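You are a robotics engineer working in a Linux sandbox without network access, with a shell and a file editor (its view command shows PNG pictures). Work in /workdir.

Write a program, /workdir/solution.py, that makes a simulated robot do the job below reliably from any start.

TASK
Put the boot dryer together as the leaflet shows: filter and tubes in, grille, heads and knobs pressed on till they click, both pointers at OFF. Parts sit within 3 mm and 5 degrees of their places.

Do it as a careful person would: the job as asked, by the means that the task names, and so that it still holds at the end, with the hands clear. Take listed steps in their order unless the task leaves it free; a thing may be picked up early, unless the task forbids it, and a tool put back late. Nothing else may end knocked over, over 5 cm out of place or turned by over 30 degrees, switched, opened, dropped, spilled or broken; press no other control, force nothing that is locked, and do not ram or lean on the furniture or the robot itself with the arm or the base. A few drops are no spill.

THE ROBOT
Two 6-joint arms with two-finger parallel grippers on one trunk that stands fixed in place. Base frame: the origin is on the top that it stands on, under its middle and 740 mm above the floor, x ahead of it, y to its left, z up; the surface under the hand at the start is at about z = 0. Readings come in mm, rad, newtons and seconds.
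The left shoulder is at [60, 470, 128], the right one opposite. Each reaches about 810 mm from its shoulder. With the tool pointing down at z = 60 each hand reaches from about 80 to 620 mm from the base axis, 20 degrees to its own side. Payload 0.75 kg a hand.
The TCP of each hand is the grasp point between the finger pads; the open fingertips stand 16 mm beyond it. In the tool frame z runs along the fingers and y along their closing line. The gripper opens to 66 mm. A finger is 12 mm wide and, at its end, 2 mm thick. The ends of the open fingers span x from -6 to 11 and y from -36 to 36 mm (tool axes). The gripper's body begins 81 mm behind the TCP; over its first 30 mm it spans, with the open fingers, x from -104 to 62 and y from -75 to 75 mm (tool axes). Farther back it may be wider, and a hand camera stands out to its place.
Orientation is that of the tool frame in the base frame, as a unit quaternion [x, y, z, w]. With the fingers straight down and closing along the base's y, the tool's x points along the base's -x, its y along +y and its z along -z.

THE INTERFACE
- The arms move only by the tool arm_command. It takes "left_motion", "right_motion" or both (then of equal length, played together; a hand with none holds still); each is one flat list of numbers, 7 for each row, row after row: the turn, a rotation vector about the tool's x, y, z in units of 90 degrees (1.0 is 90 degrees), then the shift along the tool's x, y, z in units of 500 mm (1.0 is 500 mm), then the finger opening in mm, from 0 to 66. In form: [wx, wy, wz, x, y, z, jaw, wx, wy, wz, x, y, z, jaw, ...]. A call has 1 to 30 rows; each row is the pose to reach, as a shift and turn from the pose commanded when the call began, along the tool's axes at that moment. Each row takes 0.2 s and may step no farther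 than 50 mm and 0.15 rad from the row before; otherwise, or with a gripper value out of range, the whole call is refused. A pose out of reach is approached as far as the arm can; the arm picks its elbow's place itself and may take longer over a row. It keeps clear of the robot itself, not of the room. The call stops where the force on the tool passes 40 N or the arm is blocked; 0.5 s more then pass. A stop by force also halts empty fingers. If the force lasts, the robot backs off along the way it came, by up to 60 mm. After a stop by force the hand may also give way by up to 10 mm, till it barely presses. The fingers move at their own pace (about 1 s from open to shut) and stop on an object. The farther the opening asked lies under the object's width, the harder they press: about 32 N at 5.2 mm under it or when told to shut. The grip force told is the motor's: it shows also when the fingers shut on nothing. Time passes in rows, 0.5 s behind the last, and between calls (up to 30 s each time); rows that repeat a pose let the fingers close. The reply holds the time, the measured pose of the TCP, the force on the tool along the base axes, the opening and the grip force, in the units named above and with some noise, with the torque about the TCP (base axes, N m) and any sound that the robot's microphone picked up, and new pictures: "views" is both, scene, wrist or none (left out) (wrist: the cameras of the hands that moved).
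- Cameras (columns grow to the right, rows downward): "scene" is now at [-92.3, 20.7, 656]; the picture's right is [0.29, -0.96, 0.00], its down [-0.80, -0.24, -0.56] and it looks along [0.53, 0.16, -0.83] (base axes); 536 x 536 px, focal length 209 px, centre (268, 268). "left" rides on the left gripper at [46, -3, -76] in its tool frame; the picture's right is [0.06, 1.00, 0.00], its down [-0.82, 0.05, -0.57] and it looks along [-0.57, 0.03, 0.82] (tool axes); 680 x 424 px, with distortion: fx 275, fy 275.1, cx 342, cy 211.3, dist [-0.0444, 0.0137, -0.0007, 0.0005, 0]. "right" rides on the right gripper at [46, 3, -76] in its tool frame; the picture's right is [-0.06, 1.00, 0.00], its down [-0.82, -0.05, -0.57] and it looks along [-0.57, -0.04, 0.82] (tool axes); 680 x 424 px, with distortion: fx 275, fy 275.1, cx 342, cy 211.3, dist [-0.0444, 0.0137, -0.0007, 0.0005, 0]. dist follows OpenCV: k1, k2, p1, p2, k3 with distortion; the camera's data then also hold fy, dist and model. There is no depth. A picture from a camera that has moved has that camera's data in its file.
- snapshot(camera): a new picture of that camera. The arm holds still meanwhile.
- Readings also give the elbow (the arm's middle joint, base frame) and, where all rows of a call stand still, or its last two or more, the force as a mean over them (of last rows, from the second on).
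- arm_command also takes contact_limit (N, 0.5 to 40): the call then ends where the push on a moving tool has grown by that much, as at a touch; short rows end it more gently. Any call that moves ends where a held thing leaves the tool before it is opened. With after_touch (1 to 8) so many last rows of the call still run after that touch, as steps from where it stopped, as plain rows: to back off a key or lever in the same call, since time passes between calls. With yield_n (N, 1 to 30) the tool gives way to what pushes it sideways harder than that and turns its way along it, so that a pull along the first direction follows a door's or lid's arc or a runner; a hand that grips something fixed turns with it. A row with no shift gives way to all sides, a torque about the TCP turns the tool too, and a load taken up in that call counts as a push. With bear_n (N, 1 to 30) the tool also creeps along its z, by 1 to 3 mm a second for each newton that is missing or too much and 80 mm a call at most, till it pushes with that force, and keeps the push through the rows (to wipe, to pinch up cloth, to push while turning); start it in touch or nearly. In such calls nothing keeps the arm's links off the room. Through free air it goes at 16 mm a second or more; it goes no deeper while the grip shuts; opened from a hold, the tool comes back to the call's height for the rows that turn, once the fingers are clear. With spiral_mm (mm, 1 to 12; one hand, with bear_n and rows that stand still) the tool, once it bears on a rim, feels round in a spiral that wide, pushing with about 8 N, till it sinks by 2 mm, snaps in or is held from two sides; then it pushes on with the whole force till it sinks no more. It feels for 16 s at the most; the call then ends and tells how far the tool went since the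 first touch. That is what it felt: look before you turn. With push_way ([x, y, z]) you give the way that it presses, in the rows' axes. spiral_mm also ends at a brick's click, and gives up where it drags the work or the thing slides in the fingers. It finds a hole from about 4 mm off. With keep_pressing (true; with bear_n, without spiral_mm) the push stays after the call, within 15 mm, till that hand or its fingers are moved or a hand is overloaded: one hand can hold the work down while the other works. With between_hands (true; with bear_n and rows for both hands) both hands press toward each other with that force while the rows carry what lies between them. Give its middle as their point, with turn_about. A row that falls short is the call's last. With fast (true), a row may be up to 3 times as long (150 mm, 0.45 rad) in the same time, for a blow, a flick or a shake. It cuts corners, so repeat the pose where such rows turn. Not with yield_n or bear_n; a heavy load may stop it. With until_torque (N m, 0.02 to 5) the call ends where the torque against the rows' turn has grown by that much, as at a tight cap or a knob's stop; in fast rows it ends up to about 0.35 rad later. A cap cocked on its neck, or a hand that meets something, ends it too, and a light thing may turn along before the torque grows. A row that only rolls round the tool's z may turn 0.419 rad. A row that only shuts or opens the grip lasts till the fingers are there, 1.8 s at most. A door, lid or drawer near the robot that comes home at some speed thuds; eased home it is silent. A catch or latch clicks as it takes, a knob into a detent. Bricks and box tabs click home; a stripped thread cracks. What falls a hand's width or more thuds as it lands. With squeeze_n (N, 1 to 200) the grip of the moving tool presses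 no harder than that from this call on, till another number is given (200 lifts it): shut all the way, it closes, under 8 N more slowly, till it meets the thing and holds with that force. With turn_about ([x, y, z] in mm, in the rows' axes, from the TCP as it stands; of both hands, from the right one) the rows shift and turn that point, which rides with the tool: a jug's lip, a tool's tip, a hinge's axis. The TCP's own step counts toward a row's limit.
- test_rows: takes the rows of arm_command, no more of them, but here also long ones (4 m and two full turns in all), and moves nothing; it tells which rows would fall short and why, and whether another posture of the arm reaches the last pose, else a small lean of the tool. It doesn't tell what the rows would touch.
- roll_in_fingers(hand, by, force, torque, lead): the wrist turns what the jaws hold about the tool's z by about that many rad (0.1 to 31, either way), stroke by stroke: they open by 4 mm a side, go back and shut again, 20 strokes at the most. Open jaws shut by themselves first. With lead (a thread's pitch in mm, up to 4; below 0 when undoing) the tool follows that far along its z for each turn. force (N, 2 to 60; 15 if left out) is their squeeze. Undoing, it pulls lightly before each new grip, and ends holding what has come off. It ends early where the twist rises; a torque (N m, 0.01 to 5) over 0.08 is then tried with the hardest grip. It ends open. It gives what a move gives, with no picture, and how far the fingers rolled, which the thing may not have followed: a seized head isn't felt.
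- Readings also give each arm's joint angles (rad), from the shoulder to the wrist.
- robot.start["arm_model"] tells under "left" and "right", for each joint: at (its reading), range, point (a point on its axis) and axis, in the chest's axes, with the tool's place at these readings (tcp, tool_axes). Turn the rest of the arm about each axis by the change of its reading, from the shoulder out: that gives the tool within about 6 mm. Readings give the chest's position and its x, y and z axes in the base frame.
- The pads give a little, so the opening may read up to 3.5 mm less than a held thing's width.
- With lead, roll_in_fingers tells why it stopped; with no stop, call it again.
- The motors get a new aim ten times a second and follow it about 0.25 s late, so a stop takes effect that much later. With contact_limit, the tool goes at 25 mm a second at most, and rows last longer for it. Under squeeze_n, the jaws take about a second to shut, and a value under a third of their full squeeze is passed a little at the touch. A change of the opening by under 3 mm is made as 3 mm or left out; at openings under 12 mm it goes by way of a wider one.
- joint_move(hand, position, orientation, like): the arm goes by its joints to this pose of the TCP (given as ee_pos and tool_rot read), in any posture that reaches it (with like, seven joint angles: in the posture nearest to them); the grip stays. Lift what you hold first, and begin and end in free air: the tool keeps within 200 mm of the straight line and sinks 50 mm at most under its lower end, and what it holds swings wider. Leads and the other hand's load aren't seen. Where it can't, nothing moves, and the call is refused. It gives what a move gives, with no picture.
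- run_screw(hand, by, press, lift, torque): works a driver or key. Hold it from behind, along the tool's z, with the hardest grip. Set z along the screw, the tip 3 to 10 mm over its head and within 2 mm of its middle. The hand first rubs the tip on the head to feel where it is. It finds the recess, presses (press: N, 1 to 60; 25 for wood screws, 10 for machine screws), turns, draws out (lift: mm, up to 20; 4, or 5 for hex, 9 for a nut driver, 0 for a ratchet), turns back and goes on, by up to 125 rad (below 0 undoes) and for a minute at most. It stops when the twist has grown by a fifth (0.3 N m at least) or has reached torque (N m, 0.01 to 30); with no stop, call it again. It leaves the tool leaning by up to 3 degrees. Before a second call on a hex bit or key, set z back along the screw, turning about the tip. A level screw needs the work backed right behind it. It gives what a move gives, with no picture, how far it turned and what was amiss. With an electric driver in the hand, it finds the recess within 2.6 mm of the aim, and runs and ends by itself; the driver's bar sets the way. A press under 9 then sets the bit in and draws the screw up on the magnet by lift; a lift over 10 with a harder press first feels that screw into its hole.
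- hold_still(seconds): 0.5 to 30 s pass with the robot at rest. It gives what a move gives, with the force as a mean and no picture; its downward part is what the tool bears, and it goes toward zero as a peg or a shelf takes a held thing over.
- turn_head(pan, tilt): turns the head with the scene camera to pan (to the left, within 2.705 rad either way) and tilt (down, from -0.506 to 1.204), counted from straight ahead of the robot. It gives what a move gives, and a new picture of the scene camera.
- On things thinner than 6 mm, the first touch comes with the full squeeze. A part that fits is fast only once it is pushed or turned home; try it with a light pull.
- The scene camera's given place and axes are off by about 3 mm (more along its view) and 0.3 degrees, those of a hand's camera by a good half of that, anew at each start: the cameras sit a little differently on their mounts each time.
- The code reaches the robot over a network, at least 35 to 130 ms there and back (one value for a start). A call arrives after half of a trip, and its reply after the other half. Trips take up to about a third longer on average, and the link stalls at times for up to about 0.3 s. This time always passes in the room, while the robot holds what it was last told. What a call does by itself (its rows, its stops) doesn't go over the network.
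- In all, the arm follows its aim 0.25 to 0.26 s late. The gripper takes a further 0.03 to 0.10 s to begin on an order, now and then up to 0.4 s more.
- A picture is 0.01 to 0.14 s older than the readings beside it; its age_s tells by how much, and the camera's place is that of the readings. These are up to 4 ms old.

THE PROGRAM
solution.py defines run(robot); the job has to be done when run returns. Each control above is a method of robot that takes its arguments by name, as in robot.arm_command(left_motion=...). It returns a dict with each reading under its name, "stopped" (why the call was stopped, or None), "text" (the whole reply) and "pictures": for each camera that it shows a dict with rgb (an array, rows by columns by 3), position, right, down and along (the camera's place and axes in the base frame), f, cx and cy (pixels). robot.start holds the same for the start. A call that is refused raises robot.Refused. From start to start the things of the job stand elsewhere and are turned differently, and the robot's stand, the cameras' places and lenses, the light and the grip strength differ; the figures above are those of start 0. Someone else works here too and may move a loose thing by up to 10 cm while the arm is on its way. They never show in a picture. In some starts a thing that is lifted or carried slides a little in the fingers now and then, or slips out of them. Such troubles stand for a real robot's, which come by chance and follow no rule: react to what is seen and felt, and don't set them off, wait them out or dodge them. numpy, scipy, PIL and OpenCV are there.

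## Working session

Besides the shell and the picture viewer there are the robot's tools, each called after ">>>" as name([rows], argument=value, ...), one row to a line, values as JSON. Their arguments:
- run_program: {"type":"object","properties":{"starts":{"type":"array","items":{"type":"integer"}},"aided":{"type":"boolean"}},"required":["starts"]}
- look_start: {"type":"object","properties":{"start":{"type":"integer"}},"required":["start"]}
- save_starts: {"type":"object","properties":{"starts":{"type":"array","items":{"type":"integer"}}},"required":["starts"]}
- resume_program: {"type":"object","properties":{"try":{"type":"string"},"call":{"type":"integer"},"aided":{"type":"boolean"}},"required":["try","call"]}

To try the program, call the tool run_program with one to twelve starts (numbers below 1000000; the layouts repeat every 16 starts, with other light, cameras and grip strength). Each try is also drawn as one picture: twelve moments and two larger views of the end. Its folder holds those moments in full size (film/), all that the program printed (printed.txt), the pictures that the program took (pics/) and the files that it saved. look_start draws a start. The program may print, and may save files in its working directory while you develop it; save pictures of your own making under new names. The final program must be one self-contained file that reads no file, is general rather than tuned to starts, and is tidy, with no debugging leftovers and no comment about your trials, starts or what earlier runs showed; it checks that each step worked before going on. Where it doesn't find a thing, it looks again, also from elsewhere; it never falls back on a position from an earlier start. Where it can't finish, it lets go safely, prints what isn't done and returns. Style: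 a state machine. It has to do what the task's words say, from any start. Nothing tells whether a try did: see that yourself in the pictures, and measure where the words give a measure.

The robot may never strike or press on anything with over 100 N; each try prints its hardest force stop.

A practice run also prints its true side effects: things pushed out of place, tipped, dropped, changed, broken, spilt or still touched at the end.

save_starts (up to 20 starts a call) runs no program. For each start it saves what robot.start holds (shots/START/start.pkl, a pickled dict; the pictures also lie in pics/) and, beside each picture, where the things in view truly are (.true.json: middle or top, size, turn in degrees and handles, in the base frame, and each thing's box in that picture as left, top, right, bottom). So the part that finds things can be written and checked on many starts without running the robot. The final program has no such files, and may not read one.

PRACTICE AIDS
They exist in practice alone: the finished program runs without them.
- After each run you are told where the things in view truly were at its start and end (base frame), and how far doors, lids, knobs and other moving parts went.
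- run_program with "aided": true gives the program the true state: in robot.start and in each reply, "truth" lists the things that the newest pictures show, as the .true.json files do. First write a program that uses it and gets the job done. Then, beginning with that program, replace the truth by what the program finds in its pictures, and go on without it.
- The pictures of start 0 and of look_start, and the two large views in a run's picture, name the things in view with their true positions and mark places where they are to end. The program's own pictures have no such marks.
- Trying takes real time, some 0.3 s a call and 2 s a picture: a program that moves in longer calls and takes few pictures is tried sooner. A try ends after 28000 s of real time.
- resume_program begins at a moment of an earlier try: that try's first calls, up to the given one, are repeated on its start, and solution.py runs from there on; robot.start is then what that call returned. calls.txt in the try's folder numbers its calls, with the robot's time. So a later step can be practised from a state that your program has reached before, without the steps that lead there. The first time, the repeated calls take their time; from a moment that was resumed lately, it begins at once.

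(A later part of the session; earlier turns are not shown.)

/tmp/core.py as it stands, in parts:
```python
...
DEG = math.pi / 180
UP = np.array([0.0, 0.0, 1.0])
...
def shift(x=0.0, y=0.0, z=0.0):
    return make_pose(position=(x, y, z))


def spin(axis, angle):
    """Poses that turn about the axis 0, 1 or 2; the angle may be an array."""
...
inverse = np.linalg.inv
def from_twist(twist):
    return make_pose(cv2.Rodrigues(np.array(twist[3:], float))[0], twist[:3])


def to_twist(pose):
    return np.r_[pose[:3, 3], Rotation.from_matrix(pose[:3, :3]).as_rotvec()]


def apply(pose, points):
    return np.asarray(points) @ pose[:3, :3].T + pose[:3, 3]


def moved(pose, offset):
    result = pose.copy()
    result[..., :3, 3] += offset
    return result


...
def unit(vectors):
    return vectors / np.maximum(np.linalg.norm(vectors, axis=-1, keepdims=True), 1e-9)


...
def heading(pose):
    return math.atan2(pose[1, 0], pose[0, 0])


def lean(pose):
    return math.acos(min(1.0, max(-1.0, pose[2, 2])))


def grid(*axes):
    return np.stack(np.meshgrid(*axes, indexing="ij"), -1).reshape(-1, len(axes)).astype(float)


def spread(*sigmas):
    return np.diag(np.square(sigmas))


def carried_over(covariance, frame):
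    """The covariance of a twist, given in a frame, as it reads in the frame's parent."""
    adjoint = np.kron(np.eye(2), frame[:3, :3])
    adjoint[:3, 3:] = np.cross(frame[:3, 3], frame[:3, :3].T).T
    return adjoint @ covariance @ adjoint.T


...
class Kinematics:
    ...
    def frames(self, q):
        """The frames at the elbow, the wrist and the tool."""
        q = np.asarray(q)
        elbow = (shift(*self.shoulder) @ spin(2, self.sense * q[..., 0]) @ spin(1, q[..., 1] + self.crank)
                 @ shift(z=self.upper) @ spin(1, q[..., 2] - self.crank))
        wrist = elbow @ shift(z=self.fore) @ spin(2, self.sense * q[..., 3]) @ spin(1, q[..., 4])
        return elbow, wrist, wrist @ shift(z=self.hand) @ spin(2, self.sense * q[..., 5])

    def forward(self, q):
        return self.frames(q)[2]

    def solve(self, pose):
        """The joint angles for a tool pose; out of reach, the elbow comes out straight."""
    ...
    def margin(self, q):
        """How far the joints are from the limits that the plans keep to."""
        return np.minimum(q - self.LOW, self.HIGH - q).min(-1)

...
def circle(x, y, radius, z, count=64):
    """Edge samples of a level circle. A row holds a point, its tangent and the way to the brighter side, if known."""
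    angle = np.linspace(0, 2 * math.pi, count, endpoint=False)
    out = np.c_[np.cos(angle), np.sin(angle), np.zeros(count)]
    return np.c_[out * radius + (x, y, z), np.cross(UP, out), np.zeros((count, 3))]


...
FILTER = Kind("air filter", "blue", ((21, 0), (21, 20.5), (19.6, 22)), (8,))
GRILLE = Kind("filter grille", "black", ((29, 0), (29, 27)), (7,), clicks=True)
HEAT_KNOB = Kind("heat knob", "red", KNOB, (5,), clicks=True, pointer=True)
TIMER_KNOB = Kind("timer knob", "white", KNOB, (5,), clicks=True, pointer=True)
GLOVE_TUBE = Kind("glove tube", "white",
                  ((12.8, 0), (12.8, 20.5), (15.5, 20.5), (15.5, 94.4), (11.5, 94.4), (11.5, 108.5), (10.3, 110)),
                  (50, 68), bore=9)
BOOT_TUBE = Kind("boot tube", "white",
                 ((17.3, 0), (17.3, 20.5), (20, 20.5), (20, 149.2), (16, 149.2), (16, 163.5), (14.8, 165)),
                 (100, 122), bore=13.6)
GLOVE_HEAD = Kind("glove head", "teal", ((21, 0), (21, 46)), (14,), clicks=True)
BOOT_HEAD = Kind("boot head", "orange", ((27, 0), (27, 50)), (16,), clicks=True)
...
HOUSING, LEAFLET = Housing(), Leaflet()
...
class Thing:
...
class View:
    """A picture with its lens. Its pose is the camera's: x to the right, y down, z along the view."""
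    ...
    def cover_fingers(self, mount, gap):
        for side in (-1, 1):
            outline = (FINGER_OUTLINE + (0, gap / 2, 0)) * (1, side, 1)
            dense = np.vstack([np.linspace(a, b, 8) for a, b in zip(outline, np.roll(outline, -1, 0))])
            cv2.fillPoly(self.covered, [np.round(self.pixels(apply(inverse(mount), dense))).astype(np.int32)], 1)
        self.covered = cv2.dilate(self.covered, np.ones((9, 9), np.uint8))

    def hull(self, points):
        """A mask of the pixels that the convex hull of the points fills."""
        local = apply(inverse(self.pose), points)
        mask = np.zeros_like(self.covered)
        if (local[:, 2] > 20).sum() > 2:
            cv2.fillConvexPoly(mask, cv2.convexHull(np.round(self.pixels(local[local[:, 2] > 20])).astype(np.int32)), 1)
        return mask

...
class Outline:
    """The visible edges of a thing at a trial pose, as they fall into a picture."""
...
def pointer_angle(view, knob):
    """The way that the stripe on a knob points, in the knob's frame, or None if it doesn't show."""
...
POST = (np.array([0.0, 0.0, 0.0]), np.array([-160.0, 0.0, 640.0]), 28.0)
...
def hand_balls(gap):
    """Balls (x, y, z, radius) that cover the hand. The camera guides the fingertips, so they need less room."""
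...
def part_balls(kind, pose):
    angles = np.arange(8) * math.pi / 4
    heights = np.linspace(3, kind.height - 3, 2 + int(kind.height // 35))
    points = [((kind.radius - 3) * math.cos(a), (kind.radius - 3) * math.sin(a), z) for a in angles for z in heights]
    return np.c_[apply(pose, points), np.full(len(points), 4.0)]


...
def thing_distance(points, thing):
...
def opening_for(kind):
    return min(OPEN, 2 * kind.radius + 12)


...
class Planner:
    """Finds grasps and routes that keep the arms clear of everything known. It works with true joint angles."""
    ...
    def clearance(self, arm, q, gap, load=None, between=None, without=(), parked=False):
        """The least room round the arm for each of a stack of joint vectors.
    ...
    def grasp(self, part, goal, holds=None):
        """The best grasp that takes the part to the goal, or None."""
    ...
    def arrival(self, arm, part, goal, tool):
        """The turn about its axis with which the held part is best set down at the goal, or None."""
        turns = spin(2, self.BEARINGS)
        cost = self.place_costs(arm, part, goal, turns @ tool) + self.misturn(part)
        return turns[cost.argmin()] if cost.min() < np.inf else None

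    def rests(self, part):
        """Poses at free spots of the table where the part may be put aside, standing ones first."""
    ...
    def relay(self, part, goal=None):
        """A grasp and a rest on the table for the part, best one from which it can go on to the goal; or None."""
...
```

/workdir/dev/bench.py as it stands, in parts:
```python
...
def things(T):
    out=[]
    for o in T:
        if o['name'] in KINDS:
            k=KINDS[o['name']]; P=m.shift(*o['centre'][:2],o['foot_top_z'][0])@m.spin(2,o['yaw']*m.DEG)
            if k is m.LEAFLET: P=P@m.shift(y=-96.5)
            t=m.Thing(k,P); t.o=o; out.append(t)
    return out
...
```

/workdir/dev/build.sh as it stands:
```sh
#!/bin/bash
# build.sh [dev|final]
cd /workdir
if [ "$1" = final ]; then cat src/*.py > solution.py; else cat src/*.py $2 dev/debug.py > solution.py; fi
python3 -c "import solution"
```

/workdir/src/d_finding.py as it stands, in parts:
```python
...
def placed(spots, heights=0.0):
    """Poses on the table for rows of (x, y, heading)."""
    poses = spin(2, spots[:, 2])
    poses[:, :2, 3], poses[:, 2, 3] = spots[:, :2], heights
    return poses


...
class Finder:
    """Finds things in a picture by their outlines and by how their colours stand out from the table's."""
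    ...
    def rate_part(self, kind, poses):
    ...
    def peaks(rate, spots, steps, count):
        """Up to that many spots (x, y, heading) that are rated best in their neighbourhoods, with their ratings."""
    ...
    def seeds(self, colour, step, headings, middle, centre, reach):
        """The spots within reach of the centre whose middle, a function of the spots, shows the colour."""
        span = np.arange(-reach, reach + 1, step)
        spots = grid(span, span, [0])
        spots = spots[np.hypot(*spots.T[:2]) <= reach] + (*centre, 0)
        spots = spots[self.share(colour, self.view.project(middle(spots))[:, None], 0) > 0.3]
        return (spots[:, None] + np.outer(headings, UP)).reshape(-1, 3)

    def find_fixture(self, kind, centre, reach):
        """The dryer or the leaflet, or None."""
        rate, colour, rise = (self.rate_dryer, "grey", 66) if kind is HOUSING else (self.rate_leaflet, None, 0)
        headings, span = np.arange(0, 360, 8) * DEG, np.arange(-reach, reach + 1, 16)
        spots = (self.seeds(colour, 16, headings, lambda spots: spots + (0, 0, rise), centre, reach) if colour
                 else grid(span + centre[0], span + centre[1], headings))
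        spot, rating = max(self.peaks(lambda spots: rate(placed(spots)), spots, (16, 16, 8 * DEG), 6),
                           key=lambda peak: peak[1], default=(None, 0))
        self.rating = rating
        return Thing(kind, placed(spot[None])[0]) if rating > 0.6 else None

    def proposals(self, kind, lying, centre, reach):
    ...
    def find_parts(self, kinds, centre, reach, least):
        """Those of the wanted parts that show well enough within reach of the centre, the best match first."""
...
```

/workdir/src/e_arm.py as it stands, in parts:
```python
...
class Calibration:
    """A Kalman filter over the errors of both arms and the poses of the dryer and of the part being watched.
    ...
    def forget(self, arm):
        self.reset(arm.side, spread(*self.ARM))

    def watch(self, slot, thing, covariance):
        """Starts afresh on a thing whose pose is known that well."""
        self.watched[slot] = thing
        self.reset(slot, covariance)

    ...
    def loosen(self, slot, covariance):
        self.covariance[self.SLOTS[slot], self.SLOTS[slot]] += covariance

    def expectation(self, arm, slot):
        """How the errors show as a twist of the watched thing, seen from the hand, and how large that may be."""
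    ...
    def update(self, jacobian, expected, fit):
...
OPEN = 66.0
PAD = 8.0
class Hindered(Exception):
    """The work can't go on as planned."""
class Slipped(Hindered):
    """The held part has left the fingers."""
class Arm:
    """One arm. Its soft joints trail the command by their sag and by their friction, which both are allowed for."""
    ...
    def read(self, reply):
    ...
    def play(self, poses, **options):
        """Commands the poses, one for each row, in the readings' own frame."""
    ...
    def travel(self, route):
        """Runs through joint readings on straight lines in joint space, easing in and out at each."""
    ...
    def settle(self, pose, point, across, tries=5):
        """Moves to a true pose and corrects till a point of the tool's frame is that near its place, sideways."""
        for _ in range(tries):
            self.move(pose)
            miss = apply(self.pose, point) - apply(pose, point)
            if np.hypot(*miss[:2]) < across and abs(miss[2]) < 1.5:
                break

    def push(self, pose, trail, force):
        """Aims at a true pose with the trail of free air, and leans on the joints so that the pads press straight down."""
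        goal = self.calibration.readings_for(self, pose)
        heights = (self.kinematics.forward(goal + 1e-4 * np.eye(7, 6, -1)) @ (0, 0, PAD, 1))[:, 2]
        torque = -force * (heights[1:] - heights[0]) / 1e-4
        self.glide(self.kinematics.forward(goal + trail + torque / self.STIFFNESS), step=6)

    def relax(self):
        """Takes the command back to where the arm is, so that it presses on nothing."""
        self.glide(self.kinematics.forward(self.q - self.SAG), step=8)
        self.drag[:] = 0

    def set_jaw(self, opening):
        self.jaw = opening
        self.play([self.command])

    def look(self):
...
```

```bash
cd /workdir && python3 - <<'EOF'
s=open('src/d_finding.py').read()
s=s.replace('''    def find_fixture(self, kind, centre, reach):
        """The dryer or the leaflet, or None."""
        rate, colour, rise = (self.rate_dryer, "grey", 66) if kind is HOUSING else (self.rate_leaflet, None, 0)
        headings, span = np.arange(0, 360, 8) * DEG, np.arange(-reach, reach + 1, 16)
        spots = (self.seeds(colour, 16, headings, lambda spots: spots + (0, 0, rise), centre, reach) if colour
                 else grid(span + centre[0], span + centre[1], headings))
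        spot, rating = max(self.peaks(lambda spots: rate(placed(spots)), spots, (16, 16, 8 * DEG), 6),
                           key=lambda peak: peak[1], default=(None, 0))
        self.rating = rating
        return Thing(kind, placed(spot[None])[0]) if rating > 0.6 else None
''','''    def best_pose(self, rate, spots, least):
        spot, rating = max(self.peaks(lambda spots: rate(placed(spots)), spots, (16, 16, 8 * DEG), 6),
                           key=lambda peak: peak[1], default=(None, 0))
        return placed(spot[None])[0] if rating > least else None

    def find_dryer(self, centre, reach, headings):
        """The dryer's pose, or None."""
        spots = self.seeds("grey", 16, headings, lambda spots: spots + HOUSING.DECK * UP, centre, reach)
        pose = self.best_pose(self.rate_dryer, spots, 0.4)
        if pose is not None:
            fit = fit_thing(self.view, Thing(HOUSING, pose), spread(5, 5, 0.1, 0.001, 0.001, 0.025))
            if fit and fit.matched > 0.55:
                return pose @ from_twist(fit.twist)
        return None

    def find_leaflet(self, centre, reach):
        """The leaflet's pose, or None."""
        span = np.arange(-reach, reach + 1, 16)
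        return self.best_pose(self.rate_leaflet, grid(span + centre[0], span + centre[1], np.arange(0, 360, 8) * DEG), 0.68)
''')
open('src/d_finding.py','w').write(s)
EOF
cat > src/g_bench.py <<'EOF'
# ---------------------------------------------------------------- what is on the table

@dataclass(eq=False)
class Step:
    """A part to be put in: its seat on its host, and how far above the seat it first meets the host."""
    kind: Kind
    seat: np.ndarray
    entry: float
    below: "Step" = None
    part: Thing = None
    sits: np.ndarray = None


def leaflet_steps():
    deck = HOUSING.DECK
    glove_tubes = [Step(GLOVE_TUBE, shift(x, 3, deck), 22) for x in (-124, 124)]
    boot_tubes = [Step(BOOT_TUBE, shift(x, 43, deck), 22) for x in (-60, 60)]
    return [Step(FILTER, shift(0, -38, deck), 12), Step(GRILLE, shift(0, -38, deck), 22),
            Step(HEAT_KNOB, shift(-68, -48, deck), 15), Step(TIMER_KNOB, shift(68, -48, deck), 15),
            *glove_tubes, *boot_tubes,
            *[Step(GLOVE_HEAD, shift(z=94.4), 15.6, tube) for tube in glove_tubes],
            *[Step(BOOT_HEAD, shift(z=149.2), 15.8, tube) for tube in boot_tubes]]


def ball_points(balls):
    balls = np.array(balls, float)
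    return (balls[:, None, :3] + balls[:, None, 3:] * unit(grid(*[(-1, 0, 1)] * 3))).reshape(-1, 3)


class Bench:
    """What is known of the things on the table, kept up to date from the pictures."""
    SURE, LIKELY = 1.15, 0.95
    MIDDLE, REACH = (200, 0), 620

    def __init__(self, robot, arms, calibration):
        self.robot, self.arms, self.calibration = robot, arms, calibration
        self.steps = leaflet_steps()
        self.missing = [step.kind for step in self.steps]
        self.things = []
        self.dryer = self.leaflet = self.held = None

    @property
    def loose(self):
        placed_already = [self.dryer, self.leaflet, self.held] + [step.part for step in self.steps]
        return [thing for thing in self.things if thing not in placed_already]

    def host(self, step):
        return step.below.part if step.below else self.dryer

    def goal(self, step):
        return self.host(step).pose @ step.seat

    def follow_dryer(self):
        for step in self.steps:
            if step.part:
                step.part.pose = self.goal(step) @ step.sits

    def lose(self, part):
        self.things.remove(part)
        self.missing.append(part.kind)
        for step in self.steps:
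            if step.part is part:
                step.part = None

    def mask_robot(self, view, looking=None):
        pieces = [circle(0, 0, 56, 0)[:, :3], ball_points([(*POST[1] * share, 21) for share in np.linspace(0, 0.85, 8)])]
        for arm in self.arms:
            x, y, _ = shoulder = arm.kinematics.shoulder
            pieces += [np.vstack([circle(x, y, radius, z)[:, :3] for radius, z in ((118, 0), (118, 14), (80, 120))]),
                       grid([x - 250, x - 60], [y - 70, y + 70], [0, 40])]
            if arm is not looking:
                elbow, wrist, tool = arm.kinematics.frames(arm.kinematics.solve(arm.pose))
                hand = hand_balls(arm.gap)
                hand = np.c_[apply(tool, hand[:, :3]), np.maximum(hand[:, 3], 4) + 8]
                links = [(*shoulder, 50), (*elbow[:3, 3], 55), (*wrist[:3, 3], 55)]
                pieces += [ball_points(balls) for balls in (links[:2], links[1:], hand[:10], hand[10:20], hand[20:])]
        for piece in pieces:
            view.covered |= view.hull(piece)
        return view

    def scene(self):
        return self.mask_robot(View(self.robot.snapshot(camera="scene")["pictures"]["scene"]))

    def dryer_stayed(self, view):
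        """False if the picture shows that the dryer isn't where it is thought to be."""
        view.blockers = self.things
        fit = fit_thing(view, self.dryer, spread(3, 3, 0.1, 0.001, 0.001, 0.012))
        return not fit or fit.count < 80 or (fit.matched > 0.55 and np.linalg.norm(fit.twist[:2]) < 7)

    def find_fixtures(self, view):
        """Looks for the dryer and the leaflet where they aren't known or have moved; tells whether both are known."""
        if not self.dryer:
            pose = Finder(view, []).find_dryer(self.MIDDLE, self.REACH, np.arange(0, 360, 8) * DEG)
            if pose is None:
                return False
            self.dryer = Thing(HOUSING, pose)
            self.things.append(self.dryer)
            self.calibration.watch("dryer", self.dryer, spread(1, 1, 0.1, 0.001, 0.001, 0.006))
        elif not self.dryer_stayed(view):
            before = self.dryer.pose
            pose = Finder(view, []).find_dryer(before[:2, 3], 160, heading(before) + np.arange(-48, 49, 8) * DEG)
            if pose is None:
                return False
            self.dryer.pose = pose
            self.calibration.watch("dryer", self.dryer, spread(2.5, 2.5, 0.1, 0.001, 0.001, 0.012))
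            self.follow_dryer()
        if not self.leaflet:
            pose = Finder(view, [self.dryer]).find_leaflet(self.dryer.pose[:2, 3], 400)
            if pose is None:
                return False
            self.leaflet = Thing(LEAFLET, pose)
            self.things.append(self.leaflet)
        return True

    def shows(self, view, part):
        """False if the picture shows that the part isn't where it is thought to be."""
        finder = Finder(view, [thing for thing in self.things if thing is not part])
        poses = np.array([moved(part.pose, offset) for offset in grid((-4, 0, 4), (-4, 0, 4), [0])])
        return finder.rate_part(part.kind, poses).max() > 0.25

    def review(self, view):
        """Counts the parts that have gone from their places as missing."""
        capped = [step.below for step in self.steps if step.part]
        bare_tubes = [step.part for step in self.steps if step.part and step.kind.bore and step not in capped]
        for part in self.loose + bare_tubes:
            if not self.shows(view, part):
                self.lose(part)

    def search(self, view, least, centre=MIDDLE, reach=REACH):
        """Looks for the missing parts, and again with what has been found out of the way; tells whether any was found."""
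        found = Finder(view, self.things).find_parts(self.missing, centre, reach, least) if self.missing else []
        for part in found:
            self.missing.remove(part.kind)
            self.things.append(part)
        if found:
            self.search(view, least, centre, reach)
        return bool(found)

    def observe(self, arm, view, slot):
        """Corrects the arm's errors and a watched thing's pose by a picture from the hand; tells whether it shows."""
        view.blockers, view.pose = self.things, arm.pose @ arm.mount
        jacobian, expected = self.calibration.expectation(arm, slot)
        fit = fit_thing(view, self.calibration.watched[slot], expected)
        if not fit or fit.matched < 0.5:
            return False
        self.calibration.update(jacobian, expected, fit)
        view.pose = arm.pose @ arm.mount
        return True


EOF
cat > src/h_job.py <<'EOF'
# ---------------------------------------------------------------- the job

class Job:
    """A state machine: each state is a method that does one stage of the work and returns the next state."""
    SETBACKS = 8
    HARDEST_PUSH = 36.0

    def __init__(self, robot):
        self.robot = robot
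        self.calibration = Calibration()
        self.arms = [Arm(robot, side, self.calibration) for side in ("left", "right")]
        self.bench = Bench(robot, self.arms, self.calibration)
        self.planner = Planner(self.arms, self.bench.things)
        self.arm = self.arms[0]
        self.step = self.part = self.tool = self.grip = self.aside = self.turn = None
        self.setbacks = self.rounds = self.misses = 0

    def run(self):
        state = self.stow
        while state:
            try:
                state = state()
            except (Hindered, self.robot.Refused) as trouble:
                print(f"{state.__name__}: {trouble}")
                self.setbacks += 1
                if isinstance(trouble, Slipped):
                    self.note_slip()
                if state == self.give_up:
                    break
                state = self.recover if self.setbacks < self.SETBACKS else self.give_up
        undone = [step.kind.name for step in self.bench.steps if not step.part or not self.at_off(step)]
        print("Not done: " + ", ".join(undone) if undone else "The boot dryer is put together.")

    # ------------------------------------------------------------ helpers

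    @property
    def load(self):
        return part_balls(self.part.kind, self.grip) if self.bench.held else None

    def go(self, arm, pose):
        load = self.load if arm is self.arm else None
        route = self.planner.route(arm, pose, arm.gap, load, without=(self.bench.held,))
        if route is None:
            raise Hindered(f"no free way for the {arm.side} arm")
        arm.travel(route)

    def park(self, keep=None):
        for arm in self.arms:
            if arm is not keep and not arm.parked:
                self.go(arm, arm.kinematics.forward(arm.rest))
        if self.bench.held:
            self.part.pose = self.arm.pose @ self.grip

    def back_off(self, arm):
        """Draws the hand back along its fingers and then up, as far as there is room."""
        for move in (lambda pose: pose @ shift(z=-50), lambda pose: moved(pose, 50 * UP)):
            q = arm.kinematics.solve(np.array([arm.pose, move(arm.pose)]))
            room = self.planner.clearance(arm, q, arm.gap, without=(self.bench.held,))
            if arm.kinematics.margin(q[1]) > -0.1 and room[1] > min(room[0] - 2, 10):
                arm.move(move(arm.pose))

    def viewpoint(self, arm, thing, poses, extra=0.0):
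        """The one of the tool poses from which the hand camera sees the thing best, or None."""
        cost = self.planner.rate(arm, poses[:, None], arm.gap, load=self.load, without=(self.bench.held,)) + extra
        view = arm.view
        view.covered[:], view.blockers = 0, self.bench.things
        view.cover_fingers(arm.mount, arm.gap)
        for index in np.flatnonzero(cost < np.inf):
            view.pose = poses[index] @ arm.mount
            if self.bench.held:
                self.part.pose = poses[index] @ self.grip
            cost[index] += 600 / (len(Outline(view, thing, thing.pose).pixels) + 10)
        return poses[cost.argmin()] if cost.min() < np.inf else None

    def look_in_hand(self):
        """Takes a picture and finds how the part sits between the fingers."""
        arm, part = self.arm, self.part
        if arm.gap < 2 * part.kind.radius - 8:
            raise Slipped("the fingers are empty")
        view = arm.look()
        part.pose = arm.pose @ self.grip
        at_pads = inverse(self.grip) @ shift(z=PAD)
        for doubt in (spread(1.5, 1, 1.5, 0.015, 0.04, 0.015), spread(6, 1.5, 6, 0.03, 0.2, 0.03)):
            fit = fit_thing(view, part, carried_over(doubt, at_pads))
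            if fit and fit.matched > 0.5:
                part.pose = part.pose @ from_twist(fit.twist)
                break
        if part.kind.pointer:
            self.read_pointer(view, part)
        self.grip = inverse(arm.pose) @ part.pose
        return view

    @staticmethod
    def read_pointer(view, knob):
        """Turns the knob's frame so that its y runs along the pointer."""
        angle = pointer_angle(view, knob)
        if angle is not None:
            knob.pose, knob.aimed = knob.pose @ spin(2, angle - math.pi / 2), True
        return angle is not None

    @staticmethod
    def at_off(step):
        return not step.kind.pointer or abs(heading(step.sits)) < 2.5 * DEG

    def over(self, height):
        """The tool's pose that holds the part that high over its goal."""
        goal = self.bench.goal(self.step) if self.aside is None else self.aside
        return moved(goal @ self.turn, height * UP) @ inverse(self.grip)

    @property
    def host_slot(self):
        return "part" if self.step.below else "dryer"

    def lower(self, floor, entry, hardest):
        """Lowers the held part, pushing harder where it doesn't sink, till it clicks, reaches the floor or sticks.

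        It gives the height at which the part ends. On the rim of the entry, the push stays light.
        """
        arm, trail, force = self.arm, self.arm.trail, 0.0
        arm.clicked = False
        height = arm.pose[2, 3] - self.over(0)[2, 3]
        for _ in range(40):
            if arm.clicked or height < floor + 0.8 or force > (hardest if height < entry - 4 else 9):
                break
            arm.push(self.over(max(height - (2 if force else 4), floor - 1)), trail, force)
            before, height = height, arm.pose[2, 3] - self.over(0)[2, 3]
            force = force + 3.5 if before - height < 0.8 else max(0.0, force - (before - height))
        return height

    def let_go(self):
        """Opens the fingers as wide as there is room, and draws the hand back."""
        arm, part = self.arm, self.part
        arm.relax()
        q = arm.kinematics.solve(np.array([arm.pose, arm.pose @ shift(z=-25)]))
        openings = np.linspace(OPEN, opening_for(part.kind), 3)
        part.pose, self.bench.held = arm.pose @ self.grip, None
        arm.set_jaw(max(openings, key=lambda gap: min(self.planner.clearance(arm, q, gap, without=(part,)).min(), 8)))
        arm.move(arm.pose @ shift(z=-55), step=12)
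        arm.set_jaw(OPEN)

    def note_slip(self):
        """Thinks of a part that has left the fingers as fallen into its seat or as missing."""
        part, self.bench.held = self.bench.held, None
        if part and part is not self.step.part:
            goal = self.bench.goal(self.step)
            offset = (self.arm.pose @ self.grip)[:3, 3] - goal[:3, 3]
            if self.aside is None and np.hypot(*offset[:2]) < 5 and offset[2] < self.step.entry + 15:
                part.pose = goal
            else:
                self.bench.lose(part)

    # ------------------------------------------------------------ states

    def stow(self):
        """Draws both arms up and aside, out of the head camera's view."""
        for arm in self.arms:
            arm.travel([np.r_[arm.q[0], arm.rest[1:]], arm.rest])
        return self.survey

    def survey(self):
        """Finds the dryer, the leaflet and the parts with the head camera."""
        bench = self.bench
        self.park()
        for pan, tilt in ((0.3, 0.9), (-0.3, 0.9), (0.0, 1.1), (None, None)):
            view = bench.scene()
            if bench.find_fixtures(view):
                break
            if pan is None:
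                raise Hindered("the dryer or its leaflet isn't to be seen")
            self.robot.turn_head(pan=pan, tilt=tilt)
        bench.review(view)
        bench.search(view, bench.SURE)
        return self.carry if bench.held else self.calibrate

    def calibrate(self):
        """Learns an arm's errors from three looks at the dryer."""
        arm = next((arm for arm in self.arms if not arm.calibrated), None)
        if not arm:
            return self.search if self.bench.missing else self.choose
        dryer, sightings = self.bench.dryer, 0
        away = dryer.pose[:3, 3] - arm.kinematics.shoulder
        above = shift(*dryer.pose[:2, 3]) @ spin(2, math.atan2(away[1], away[0]))
        self.planner.floor = 165.0 * bool(self.bench.missing)
        for swing, tilt in ((0, 15), (-35, 10), (35, 10)):
            turned = spin(2, swing * DEG) @ spin(1, math.pi - tilt * DEG)
            poses = [above @ shift(*offset) @ turned for offset in grid((-50, -100, -150, -200), (-40, 0, 40), (200, 240))]
            pose = self.viewpoint(arm, dryer, np.array(poses))
            if pose is not None:
                self.go(arm, pose)
                sightings += self.bench.observe(arm, arm.look(), "dryer")
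        self.park()
        self.planner.floor = 0.0
        if not sightings or not self.bench.dryer_stayed(self.bench.scene()):
            self.calibration.forget(arm)
            raise Hindered(f"the {arm.side} hand's camera doesn't find the dryer in its place")
        arm.calibrated = True
        return self.calibrate

    def search(self):
        """Looks over the table with the hand cameras for the parts that the head camera doesn't show well."""
        bench = self.bench
        self.planner.floor = 165.0
        for arm in self.arms:
            x, y, _ = arm.kinematics.shoulder
            for bearing in -np.sign(y) * np.array([35, 70, 105]) * DEG:
                pose = shift(x, y) @ spin(2, bearing) @ shift(230, 0, 240) @ spin(1, math.pi)
                if bench.missing and self.planner.rate(arm, pose[None, None], OPEN)[0] < np.inf:
                    self.go(arm, pose)
                    bench.search(bench.mask_robot(arm.look(), arm), bench.SURE)
            self.park()
        self.planner.floor = 0.0
        bench.search(bench.scene(), bench.LIKELY)
        return self.choose

    def choose(self):
        """Checks that nothing has moved, and picks the next step, a part for it and a grasp."""
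        bench, planner = self.bench, self.planner
        bench.follow_dryer()
        pending = [step for step in bench.steps if not step.part or not self.at_off(step)]
        if not pending:
            return self.finish
        self.rounds += 1
        if self.rounds > 4 * self.SETBACKS:
            return self.give_up
        view, missed = bench.scene(), len(bench.missing)
        bench.review(view)
        if len(bench.missing) > missed or not bench.dryer_stayed(view):
            raise Hindered("something has moved")
        self.aside = None
        if pending[0].part:
            pairs = [(pending[0].part, pending[0])]
        else:
            pairs = [(part, step) for step in pending if step.kind is pending[0].kind
                     for part in bench.loose if part.kind is step.kind]
        if not pairs:
            raise Hindered(f"no {pending[0].kind.name} is to be seen")
        plans = [(planner.grasp(part, self.next_pose(step)), part, step) for part, step in pairs]
        grasp, self.part, self.step = min(plans, key=lambda plan: plan[0].cost if plan[0] else np.inf)
        if not grasp:
            grasp, self.aside, self.part, self.step = self.make_way(pairs)
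        self.arm, self.tool = grasp.arm, grasp.tool
        return self.approach

    def next_pose(self, step):
        """Where the step's part goes next: to its seat or, if it is a knob that sits there, some way toward OFF."""
        if step.part:
            return step.part.pose @ spin(2, -np.clip(heading(step.sits), -48 * DEG, 48 * DEG))
        return self.bench.goal(step)

    def make_way(self, pairs):
        """A grasp that puts a part aside: one of the wanted parts, to be gripped anew, or else a neighbour of one."""
        loose = self.bench.loose
        moves = [(part, step, self.bench.goal(step)) for part, step in pairs if part in loose]
        neighbours = [(thing_distance(apply(other.pose, other.kind.height / 2 * UP), part), other, step)
                      for part, step in pairs for other in loose if other is not part]
        moves += [(other, step, None) for distance, other, step in sorted(neighbours, key=lambda n: n[0]) if distance < 140]
        for part, step, goal in moves:
            plan = self.planner.relay(part, goal)
            if plan:
                return *plan, part, step
        raise Hindered(f"the {pairs[0][0].kind.name} can't be gripped")

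    def approach(self):
        """Brings the hand before the part and checks that it is there and how it is turned."""
        arm, part, bench = self.arm, self.part, self.bench
        self.park(keep=arm)
        lying = abs(part.pose[2, 2]) < 0.5
        doubt = spread(0.5, 4, 4, 0.06, 0.01, 0.001) if lying else spread(4, 4, 0.5, 0.005, 0.005, 0.001)
        self.calibration.watch("part", part, doubt)
        self.go(arm, part.pose @ self.tool @ shift(z=-Planner.STANDOFF))
        view, expected = arm.look(), part.pose
        if not bench.observe(arm, view, "part"):
            if part in bench.loose:
                bench.lose(part)
            raise Hindered(f"the {part.kind.name} isn't where it was")
        if part.kind.pointer and not lying:
            self.read_pointer(view, part)
        if np.linalg.norm(to_twist(inverse(expected) @ part.pose)[3:]) > 12 * DEG:
            return self.choose
        return self.take

    def take(self):
        """Closes in on the part and grips it."""
        arm, part = self.arm, self.part
        arm.move(part.pose @ self.tool @ shift(z=-34))
        if not self.bench.observe(arm, arm.look(), "part"):
            raise Hindered(f"the {part.kind.name} isn't where it was")
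        pose = part.pose @ self.tool
        arm.settle(pose @ shift(z=-27), PAD * UP, 1.5, tries=2)
        arm.move(pose @ shift(z=-10), step=10)
        arm.settle(pose, PAD * UP, 1.2, tries=3)
        arm.set_jaw(0)
        if abs(arm.gap - (2 * part.kind.radius - 1.5)) > 4:
            raise Hindered(f"the fingers haven't closed on the {part.kind.name}")
        grip = inverse(arm.pose) @ part.pose
        self.grip = from_twist([0, 0, 0, *np.cross(grip[:3, 2], unit(grip[:3, 2] * (1, 0, 1)))]) @ grip
        self.grip[1, 3] = 0
        self.bench.held = part
        return self.twist if part is self.step.part else self.lift

    def lift(self):
        self.arm.move(moved(self.arm.pose, 45 * UP))
        self.look_in_hand()
        return self.carry if self.aside is None else self.put_aside

    def carry(self):
        """Takes the part to its host and checks that the host is there."""
        arm, step, bench = self.arm, self.step, self.bench
        self.aside, self.misses = None, 0
        self.turn = self.planner.arrival(arm, self.part, bench.goal(step), inverse(self.grip))
        if self.turn is None:
            return self.put_aside
        self.calibration.loosen("dryer", spread(1, 1, 0.01, 1e-4, 1e-4, 0.004))
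        if step.below:
            self.calibration.watch("part", step.below.part, spread(2, 2, 1.5, 0.02, 0.02, 0.001))
        entry = self.over(step.entry)
        offsets = grid((-30, 0, 30), (-50, 0, 50), (22, 55))
        facing = spin(2, math.atan2(entry[1, 1], entry[0, 1]) + math.pi / 2)
        poses = np.array([moved(entry, offset) for offset in apply(facing, offsets)])
        pose = self.viewpoint(arm, bench.host(step), poses, np.linalg.norm(offsets, axis=1) / 40)
        self.go(arm, self.over(step.entry + 22) if pose is None else pose)
        view = self.look_in_hand()
        if not bench.observe(arm, view, self.host_slot):
            self.calibration.loosen(self.host_slot, spread(5, 5, 0.1, 0.001, 0.001, 0.02))
            if not bench.observe(arm, view, self.host_slot):
                raise Hindered(f"the {bench.host(step).kind.name} isn't where it was")
        return self.align

    def align(self):
        """Sets the part right over its entry."""
        arm, entry = self.arm, self.step.entry
        arm.move(self.over(entry + 20))
        arm.move(self.over(entry + 11))
        self.bench.observe(arm, self.look_in_hand(), self.host_slot)
        arm.move(self.over(entry + 6))
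        arm.settle(self.over(entry + 3), self.grip[:3, 3], 0.8)
        return self.press

    def press(self):
        """Lowers the part into its seat, and presses it till it clicks if it is of that kind."""
        arm, step, kind = self.arm, self.step, self.part.kind
        fingertips = apply(inverse(self.grip), [(x, 0, 16) for x in (-6, 11)])[:, 2].min()
        floor = max(-3.5, step.entry + 1 - fingertips) if kind is FILTER else -3.5
        height = self.lower(floor, step.entry, self.HARDEST_PUSH if kind.clicks else 5)
        if height > step.entry - 4 and height > floor + 2 and not arm.clicked:
            self.misses += 1
            arm.relax()
            if self.misses < 3:
                return self.align
            arm.play([arm.command] * 3, bear_n=9, spiral_mm=5, push_way=[float(way) for way in -arm.command[2, :3]])
            arm.relax()
            self.lower(floor, step.entry, self.HARDEST_PUSH if kind.clicks else 5)
        self.let_go()
        return self.verify

    def twist(self):
        """Turns a knob that sits on its shaft toward OFF."""
        arm, knob = self.arm, self.part
        self.look_in_hand()
        goal = self.next_pose(self.step)
        turn = self.planner.arrival(arm, knob, goal, inverse(self.grip))
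        angle, pose = heading(inverse(knob.pose) @ goal @ (np.eye(4) if turn is None else turn)), arm.pose
        axis = shift(*knob.pose[:3, 3])
        for share in np.linspace(0, 1, 2 + int(abs(angle) / (5 * DEG)))[1:]:
            arm.push(axis @ spin(2, share * angle) @ inverse(axis) @ pose, -arm.SAG, 0.0)
        self.let_go()
        return self.verify

    def verify(self):
        """Looks whether the part sits in its place."""
        arm, step, part, bench = self.arm, self.step, self.part, self.bench
        view = arm.look()
        bench.observe(arm, view, "dryer")
        part.pose = bench.goal(step) @ spin(2, heading(inverse(bench.goal(step)) @ part.pose))
        self.calibration.watch("part", part, spread(1.5, 1.5, 3, 0.03, 0.03, 0.001))
        seen = bench.observe(arm, view, "part")
        if part.kind.pointer:
            self.read_pointer(view, part)
        sits = inverse(bench.goal(step)) @ part.pose
        if part.kind.clicks:
            seated = arm.clicked or part is step.part
        else:
            seated = seen and np.linalg.norm(sits[:3, 3]) < 3 and lean(sits) < 5 * DEG
        if not seated:
            if not seen:
                bench.lose(part)
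            raise Hindered(f"the {part.kind.name} doesn't sit in its place")
        if part is not step.part:
            self.setbacks = self.rounds = 0
        step.part, step.sits = part, spin(2, heading(sits))
        return self.choose

    def put_aside(self):
        """Sets the held part down at a free spot of the table."""
        arm, part = self.arm, self.part
        for rest in ([] if self.aside is None else [self.aside]) + self.planner.rests(part):
            self.aside, self.turn = rest, self.planner.arrival(arm, part, rest, inverse(self.grip))
            if self.turn is not None:
                break
        else:
            raise Hindered(f"there is no place for the {part.kind.name}")
        self.go(arm, self.over(45))
        self.look_in_hand()
        arm.move(self.over(20))
        arm.move(self.over(8))
        self.lower(-3.5, np.inf, 3)
        self.let_go()
        part.pose = self.aside @ self.turn if lean(self.aside) < 1 else self.aside
        part.aimed &= lean(self.aside) < 1
        return self.choose

    def recover(self):
        """Frees the hands after a setback, so that the table can be looked over afresh."""
        self.planner.floor = 0.0
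        for arm in self.arms:
            if not arm.parked:
                arm.relax()
                if arm is self.arm and self.bench.held and (arm.clicked or self.part is self.step.part):
                    self.let_go()
                    return self.verify
                if arm is self.arm and self.bench.held:
                    arm.move(moved(arm.pose, 40 * UP))
                else:
                    arm.set_jaw(OPEN)
                    self.back_off(arm)
        return self.survey

    def finish(self):
        """Takes the hands away and checks that all parts are still in their places."""
        self.park()
        view = self.bench.scene()
        for step in self.bench.steps:
            if step.kind is not FILTER and not self.bench.shows(view, step.part):
                print(f"The {step.kind.name} doesn't show in its place.")

    def give_up(self):
        """Puts down what is held and takes the hands away."""
        if self.bench.held:
            self.put_aside()
        self.park()


def run(robot):
    Job(robot).run()
EOF
cat > dev/debug.py <<'EOF'

# ================= development wrapper =================
import pickle as _pk, os as _os, time as _time
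np.set_printoptions(precision=1, suppress=True, linewidth=200)
_LOG = open('trace.txt', 'w') if __name__ != 'solution' or not _os.path.exists('dev') else None
_print = print
def log(*a): _print(*a, file=_LOG, flush=True)
def print(*a): log('!!', *a); _print(f'#{_R.n}', *a)
class _Rec:
    def __init__(s, robot):
        s._r = robot; s.start = robot.start; s.Refused = robot.Refused; s.log = [('start', {}, s._strip(robot.start))]; s.n = 0; s.truth = robot.start.get('truth'); s.clock = 0
    def _strip(s, r):
        r = dict(r)
        if 'pictures' in r: r['pictures'] = {c: {k: (v if k != 'rgb' else int(np.asarray(v)[::7, ::7].astype(int).sum())) for k, v in p.items()} for c, p in r['pictures'].items()}
        return r
    def __getattr__(s, name):
        def call(**kw):
            r = getattr(s._r, name)(**kw); s.n += 1; s.log.append((name, kw, s._strip(r)))
            s.truth = r.get('truth', s.truth); s.clock = r.get('clock', s.clock)
            if name != 'snapshot':
                extra = [l for l in r['text'].split('\n') if not l.startswith(('clock', 'left_', 'right_', 'chest', 'head pan', 'left joints allow', 'right joints allow'))]
                if extra or r['stopped']: log(f'   #{s.n} t={s.clock} {name}', {k: v for k, v in kw.items() if 'motion' not in k}, '|', ' / '.join(extra)[:300])
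            return r
        return call
_R = None
_fit_thing = fit_thing
def fit_thing(view, thing, covariance):
    f = _fit_thing(view, thing, covariance)
    if f: log(f'   #{_R.n} fit{"" if view.size[0] == 680 else "-scene"} {thing.kind.name}: m={f.matched:.2f} n={f.count} s={f.score:.2f} d={f.twist[:3]} {np.degrees(f.twist[3:])}')
    else: log(f'   #{_R.n} fit {thing.kind.name}: none')
    _R.fits.append((_R.n, thing.kind.name, thing.pose.copy(), covariance, view.pose.copy(), [(o.kind.name, o.pose.copy()) for o in view.blockers if o is not thing], f and dict(vars(f))))
    return f
def _tr(p):
    c = apply(p.pose, (0, 0, p.kind.height / 2)); T = [o for o in (_R.truth or []) if o['name'] == p.kind.name]
    if not T: return ''
    o = min(T, key=lambda o: np.linalg.norm(o['centre'] - c)); return f" truth {o['centre']} yaw {o['yaw']} tilt {o['tilt']}"
def _desc(p): return f"{p.kind.name}@{apply(p.pose, (0, 0, p.kind.height / 2))} lean {lean(p.pose) / DEG:.0f} yaw {heading(p.pose) / DEG:.1f}"
def _wrap(cls, name, after=None, before=None):
    f = getattr(cls, name)
    def g(self, *a, **k):
        if before: before(self, *a, **k)
        r = f(self, *a, **k)
        if after: after(self, r, *a, **k)
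        return r
    g.__name__ = name; setattr(cls, name, g)
def _state(name):
    def before(j):
        log(f'#{_R.n} t={_R.clock} cpu={_time.process_time():.0f} {name.upper()}' + (f' {j.arm.side} {_desc(j.part)} tilt {180 - lean(j.tool) / DEG:.0f} aside={j.aside is not None}' if name == 'approach' else ''))
        _R.states.append((_R.n, name, [(t.kind.name, t.pose.copy()) for t in j.bench.things]))
    _wrap(Job, name, before=before)
for _n in 'stow survey calibrate search choose approach take lift carry align press twist verify put_aside recover finish give_up'.split(): _state(_n)
_wrap(Finder, 'find_parts', lambda s, r, kinds, c, reach, least: log(f'   #{_R.n} search', [k.name for k in kinds] if len(kinds) < 5 else len(kinds), least, *[f'\n      {_desc(p)} r={p.rating:.2f}{_tr(p)}' for p in r]))
_wrap(Bench, 'lose', lambda s, r, p: log('   lost', _desc(p)))
_wrap(Arm, 'settle', lambda s, r, pose, point, *a, **k: log('   settled', apply(s.pose, point) - apply(pose, point), np.degrees(to_twist(s.pose @ inverse(pose))[3:]), f'#{_R.n}'))
_wrap(Arm, 'push', lambda s, r, pose, trail, force: log(f'   #{_R.n} push {force:.0f} h={s.pose[2, 3] - _J.over(0)[2, 3]:.1f} off', apply(s.pose, _J.grip[:3, 3])[:2] - apply(pose, _J.grip[:3, 3])[:2], 'F', s.force, 'gap', s.gap))
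_wrap(Job, 'look_in_hand', lambda j, r: log('   pads in part', apply(inverse(j.grip), PAD * UP), 'gap', j.arm.gap, _desc(j.part), _tr(j.part)))
_wrap(Job, 'verify', lambda j, r: log('   RESULT', _desc(j.part), 'rel', (inverse(j.bench.goal(j.step)) @ j.part.pose)[:3, 3], f'turn {heading(j.step.sits) / DEG:.1f}', _tr(j.part)))
def run(robot):
    global _R, _J
    _R = _Rec(robot); _R.fits = []; _R.states = []
    try: _J = Job(_R); _J.run()
    except Exception:
        import traceback; log(traceback.format_exc()); raise
    finally: _pk.dump((_R.log, _R.fits), open('log.pkl', 'wb')); _pk.dump(_R.states, open('states.pkl', 'wb')); _print(f'calls {_R.n} cpu {_time.process_time():.0f}')
EOF
dev/build.sh dev && echo built; ls
```

```text
built
dev
pics
runs
shots
solution.py
src
start0
```

>>> run_program(starts=[12,3], aided=true)

```text
start 12: the program ran to its end; ended at 1008 s after 831 calls; force stops 0; side effects: none; picture: runs/011_start12/film.png
truly, at the start (base frame, mm): dryer base middle [403.0, 96.0, 44.0], turned -95.0 degrees; air filter middle [240.0, 314.0, 11.0], turned -125.0 degrees; boot tube middle [353.0, 488.0, 83.0], turned 89.0 degrees; boot tube middle [363.0, 372.0, 83.0], turned 179.0 degrees; glove tube middle [249.0, 434.0, 55.0], turned 59.0 degrees; glove tube middle [395.0, 303.0, 55.0], turned -60.0 degrees; filter grille middle [221.0, 23.0, 14.0], turned -174.0 degrees; heat knob middle [254.0, -57.0, 11.0], turned -79.0 degrees; timer knob middle [201.0, -166.0, 11.0], turned -8.0 degrees; boot head middle [159.0, 192.0, 25.0], turned -106.0 degrees; boot head middle [165.0, 367.0, 25.0], turned 157.0 degrees; glove head middle [291.0, -165.0, 23.0], turned -143.0 degrees; glove head middle [118.0, -1.0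, 23.0], turned 138.0 degrees; leaflet middle [626.0, 99.0, 133.0], turned -91.0 degrees
truly, at the end (base frame, mm): dryer base middle [403.0, 96.0, 44.0], turned -95.0 degrees; boot tube middle [443.0, 33.0, 149.0], turned 53.0 degrees; boot tube middle [453.0, 152.0, 149.0], turned 156.0 degrees; glove tube middle [418.0, 219.0, 121.0], turned -48.0 degrees; glove tube middle [398.0, -27.0, 121.0], turned 45.0 degrees; filter grille middle [367.0, 99.0, 80.0], turned -148.0 degrees; heat knob middle [363.0, 168.0, 77.0], turned -93.0 degrees; timer knob middle [351.0, 32.0, 77.0], turned -94.0 degrees; boot head middle [453.0, 152.0, 240.0], turned -33.0 degrees; boot head middle [443.0, 33.0, 240.0], turned 13.0 degrees; glove head middle [397.0, -28.0, 183.0], turned -179.0 degrees; glove head middle [418.0, 219.0, 183.0], turned -173.0 degrees
#62 verify: the air filter doesn't sit in its place
#97 verify: the air filter doesn't sit in its place
#132 verify: the air filter doesn't sit in its place
#166 verify: the air filter doesn't sit in its place
#201 verify: the air filter doesn't sit in its place
#237 verify: the air filter doesn't sit in its place
#280 verify: the air filter doesn't sit in its place
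#356 choose: something has moved
#399 choose: something has moved
#831 The boot dryer is put together.
calls 831 cpu 78

start 3: the program ran to its end; ended at 439 s after 361 calls; force stops 0; side effects: none; picture: runs/011_start3/film.png
truly, at the start (base frame, mm): dryer base middle [409.0, 42.0, 44.0], turned -90.0 degrees; air filter middle [273.0, 184.0, 11.0], turned 108.0 degrees; boot tube middle [197.0, 471.0, 83.0], turned -168.0 degrees; boot tube middle [403.0, 245.0, 83.0], turned -102.0 degrees; glove tube middle [293.0, 434.0, 55.0], turned 82.0 degrees; glove tube middle [366.0, 322.0, 55.0], turned -41.0 degrees; filter grille middle [257.0, 58.0, 14.0], turned 30.0 degrees; heat knob middle [254.0, -43.0, 11.0], turned -75.0 degrees; timer knob middle [202.0, -159.0, 11.0], turned -122.0 degrees; boot head middle [155.0, 211.0, 25.0], turned -72.0 degrees; boot head middle [254.0, 303.0, 25.0], turned -47.0 degrees; glove head middle [172.0, -240.0, 23.0], turned -52.0 degrees; glove head middle [160.0, 13.0, 23.0], turned -77.0 degrees; leaflet middle [641.0, 123.0, 133.0], turned -96.0 degrees
truly, at the end (base frame, mm): dryer base middle [409.0, 42.0, 44.0], turned -90.0 degrees; air filter middle [373.0, 43.0, 82.0], turned 84.0 degrees; boot tube middle [197.0, 471.0, 83.0], turned -168.0 degrees; boot tube middle [403.0, 245.0, 83.0], turned -102.0 degrees; glove tube middle [293.0, 434.0, 55.0], turned 82.0 degrees; glove tube middle [366.0, 322.0, 55.0], turned -41.0 degrees; filter grille middle [257.0, 58.0, 14.0], turned 30.0 degrees; heat knob middle [254.0, -43.0, 11.0], turned -75.0 degrees; timer knob middle [202.0, -159.0, 11.0], turned -122.0 degrees; boot head middle [155.0, 211.0, 25.0], turned -72.0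 degrees; boot head middle [254.0, 303.0, 25.0], turned -47.0 degrees; glove head middle [172.0, -240.0, 23.0], turned -52.0 degrees; glove head middle [160.0, 13.0, 23.0], turned -77.0 degrees
#46 verify: the air filter doesn't sit in its place
#99 verify: the air filter doesn't sit in its place
#136 verify: the air filter doesn't sit in its place
#189 verify: the air filter doesn't sit in its place
#227 verify: the air filter doesn't sit in its place
#281 verify: the air filter doesn't sit in its place
#320 verify: the air filter doesn't sit in its place
#360 verify: the air filter doesn't sit in its place
#361 Not done: air filter, filter grille, heat knob, timer knob, glove tube, glove tube, boot tube, boot tube, glove head, glove head, boot head, boot head
calls 361 cpu 34
```

```bash
cd /workdir
head -75 runs/011_start12/trace.txt | cut -c1-190 | tail -58
```

```text
   #5 fit dryer base: m=0.99 n=479 s=0.75 d=[-9.6 14.3 -2.4] [0.7 1.3 2.7]
   #7 fit dryer base: m=0.95 n=480 s=0.67 d=[ 0.8 -0.1  0.8] [0.  0.1 0. ]
   #9 fit dryer base: m=0.99 n=434 s=0.71 d=[ 0.3  1.2 -0. ] [0.2 0.1 0.1]
   #11 fit-scene dryer base: m=0.92 n=512 s=0.64 d=[-0.3 -0.1 -0. ] [-0. -0.  0.]
#11 t=29.2 cpu=10 CALIBRATE
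   #13 fit dryer base: m=0.95 n=511 s=0.65 d=[-6.9 -1.7  3. ] [-0.2  1.3  1.5]
   #15 fit dryer base: m=0.98 n=369 s=0.66 d=[ 1.5 -1.8 -0.7] [-0.2 -0.2  0.2]
   #17 fit dryer base: m=0.96 n=470 s=0.65 d=[-1.8 -0.5  0.9] [-0.1  0.2 -0.1]
   #19 fit-scene dryer base: m=0.92 n=512 s=0.64 d=[-0.3 -0.2 -0. ] [-0.   0.  -0.1]
#19 t=47.0 cpu=11 CALIBRATE
#19 t=47.0 cpu=11 CHOOSE
   #20 fit-scene dryer base: m=0.91 n=512 s=0.64 d=[-0.3 -0.3 -0. ] [-0.   0.  -0.1]
#20 t=47.0 cpu=12 APPROACH left air filter@[238.9 318.9  11. ] lean 0 yaw 0.0 tilt 20 aside=False
   #22 fit air filter: m=0.81 n=174 s=0.49 d=[-1.4 -0.5 -0.7] [0.3 0.1 0. ]
#22 t=54.5 cpu=13 TAKE
   #24 fit air filter: m=0.83 n=164 s=0.50 d=[ 0.6  0.2 -0.1] [0.2 0.1 0.1]
   settled [ 0.2  1.3 -0.4] [-0.2 -0.  -0.1] #25
   settled [ 0.7  0.1 -0.6] [0.1 0.  0. ] #27
#28 t=60.7 cpu=13 LIFT
   #30 fit air filter: m=0.86 n=95 s=0.40 d=[ 0.8  1.6 -0.2] [0.6 0.5 0. ]
   pads in part [-1.  -1.1 18.8] gap 39.6 air filter@[238.3 319.8  53.2] lean 1 yaw -0.1  truth [241.0, 315.0, 54.0] yaw -127.0 tilt 1
#30 t=62.1 cpu=13 CARRY
   #33 fit air filter: m=0.92 n=93 s=0.45 d=[-0.  -0.1 -0. ] [ 0.1  0.4 -0. ]
   pads in part [-1.1 -1.1 18.9] gap 39.6 air filter@[364.5 101.7 112.3] lean 1 yaw -131.3  truth [367.0, 101.0, 113.0] yaw 102.0 tilt 1
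   #33 fit dryer base: m=0.98 n=210 s=0.64 d=[-0.1  0.7  0.1] [-0.   0.1  0.1]
#33 t=70.3 cpu=13 ALIGN
   #36 fit air filter: m=0.96 n=93 s=0.44 d=[-0.1 -0.1  0.1] [-0.   0.1 -0. ]
   pads in part [-1.1 -1.  18.8] gap 39.6 air filter@[365.2 100.5 103.5] lean 0 yaw -131.1  truth [368.0, 99.0, 104.0] yaw 102.0 tilt 0
   #36 fit dryer base: m=0.96 n=206 s=0.62 d=[-0.1 -0.1  0.2] [ 0. -0.  0.]
   settled [ 0.2  0.4 -0.9] [0.1 0.1 0.1] #39
#39 t=75.6 cpu=13 PRESS
   #40 push 0 h=13.0 off [ 0.3 -0.8] F [ 0.7 -0.3  2.2] gap 39.6
   #41 push 0 h=12.4 off [-0.1 -0.6] F [ 0.4 -0.8  2.5] gap 39.6
   #42 push 4 h=10.3 off [-0.6  0.3] F [-0.7  0.7  1.1] gap 39.6
   #43 push 1 h=8.8 off [-0.1 -0.1] F [ 2.5 -2.2  3.5] gap 39.6
   #44 push 0 h=8.6 off [-0.1 -0.4] F [0.1 0.2 2.5] gap 39.6
   #45 push 4 h=8.3 off [-0.  -0.6] F [ 2.6 -2.3  4.8] gap 39.6
   #46 push 7 h=8.2 off [ 0.1 -0.4] F [ 3.1 -2.4  7.6] gap 39.6
#47 t=83.7 cpu=13 ALIGN
   #50 fit air filter: m=0.92 n=93 s=0.46 d=[-0. -0. -0.] [-0.   0.1 -0. ]
   pads in part [-1.1 -1.  18.8] gap 39.6 air filter@[364.5 101.1 102.5] lean 0 yaw -131.1  truth [367.0, 100.0, 104.0] yaw 102.0 tilt 0
   #50 fit dryer base: m=0.95 n=203 s=0.64 d=[-0.2 -0.1 -0.1] [-0.  0. -0.]
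   settled [-0.7 -0.2 -0.9] [ 0.3  0.2 -0.5] #52
#52 t=88.0 cpu=13 PRESS
   #53 push 0 h=10.8 off [ 0.2 -0.8] F [0.4 0.3 1.9] gap 39.6
   #54 push 0 h=7.9 off [ 0.5 -0.7] F [-0.2 -0.6  1.1] gap 39.6
   #55 push 0 h=6.5 off [ 0.8 -1.1] F [-0.4 -0.2  3.4] gap 39.6
   #56 push 0 h=6.3 off [ 0.9 -1.1] F [-0.4 -0.5  3.8] gap 39.6
   #57 push 4 h=4.9 off [ 0.5 -0.7] F [-0.8  0.4  9. ] gap 39.6
#61 t=97.6 cpu=13 VERIFY
   #62 fit dryer base: m=0.97 n=354 s=0.69 d=[ 0.1 -0.3  0.1] [-0. -0. -0.]
   #62 fit air filter: m=0.93 n=135 s=0.57 d=[-0.4  0.7  4.6] [-0.4  0.3  0. ]
!! verify: the air filter doesn't sit in its place
#62 t=97.6 cpu=14 RECOVER
#66 t=102.3 cpu=14 SURVEY
   #68 fit-scene dryer base: m=0.91 n=492 s=0.62 d=[-0.5 -0.1 -0. ] [-0.  -0.  -0.2]
#68 t=106.7 cpu=14 CALIBRATE
#68 t=106.7 cpu=14 CHOOSE
```

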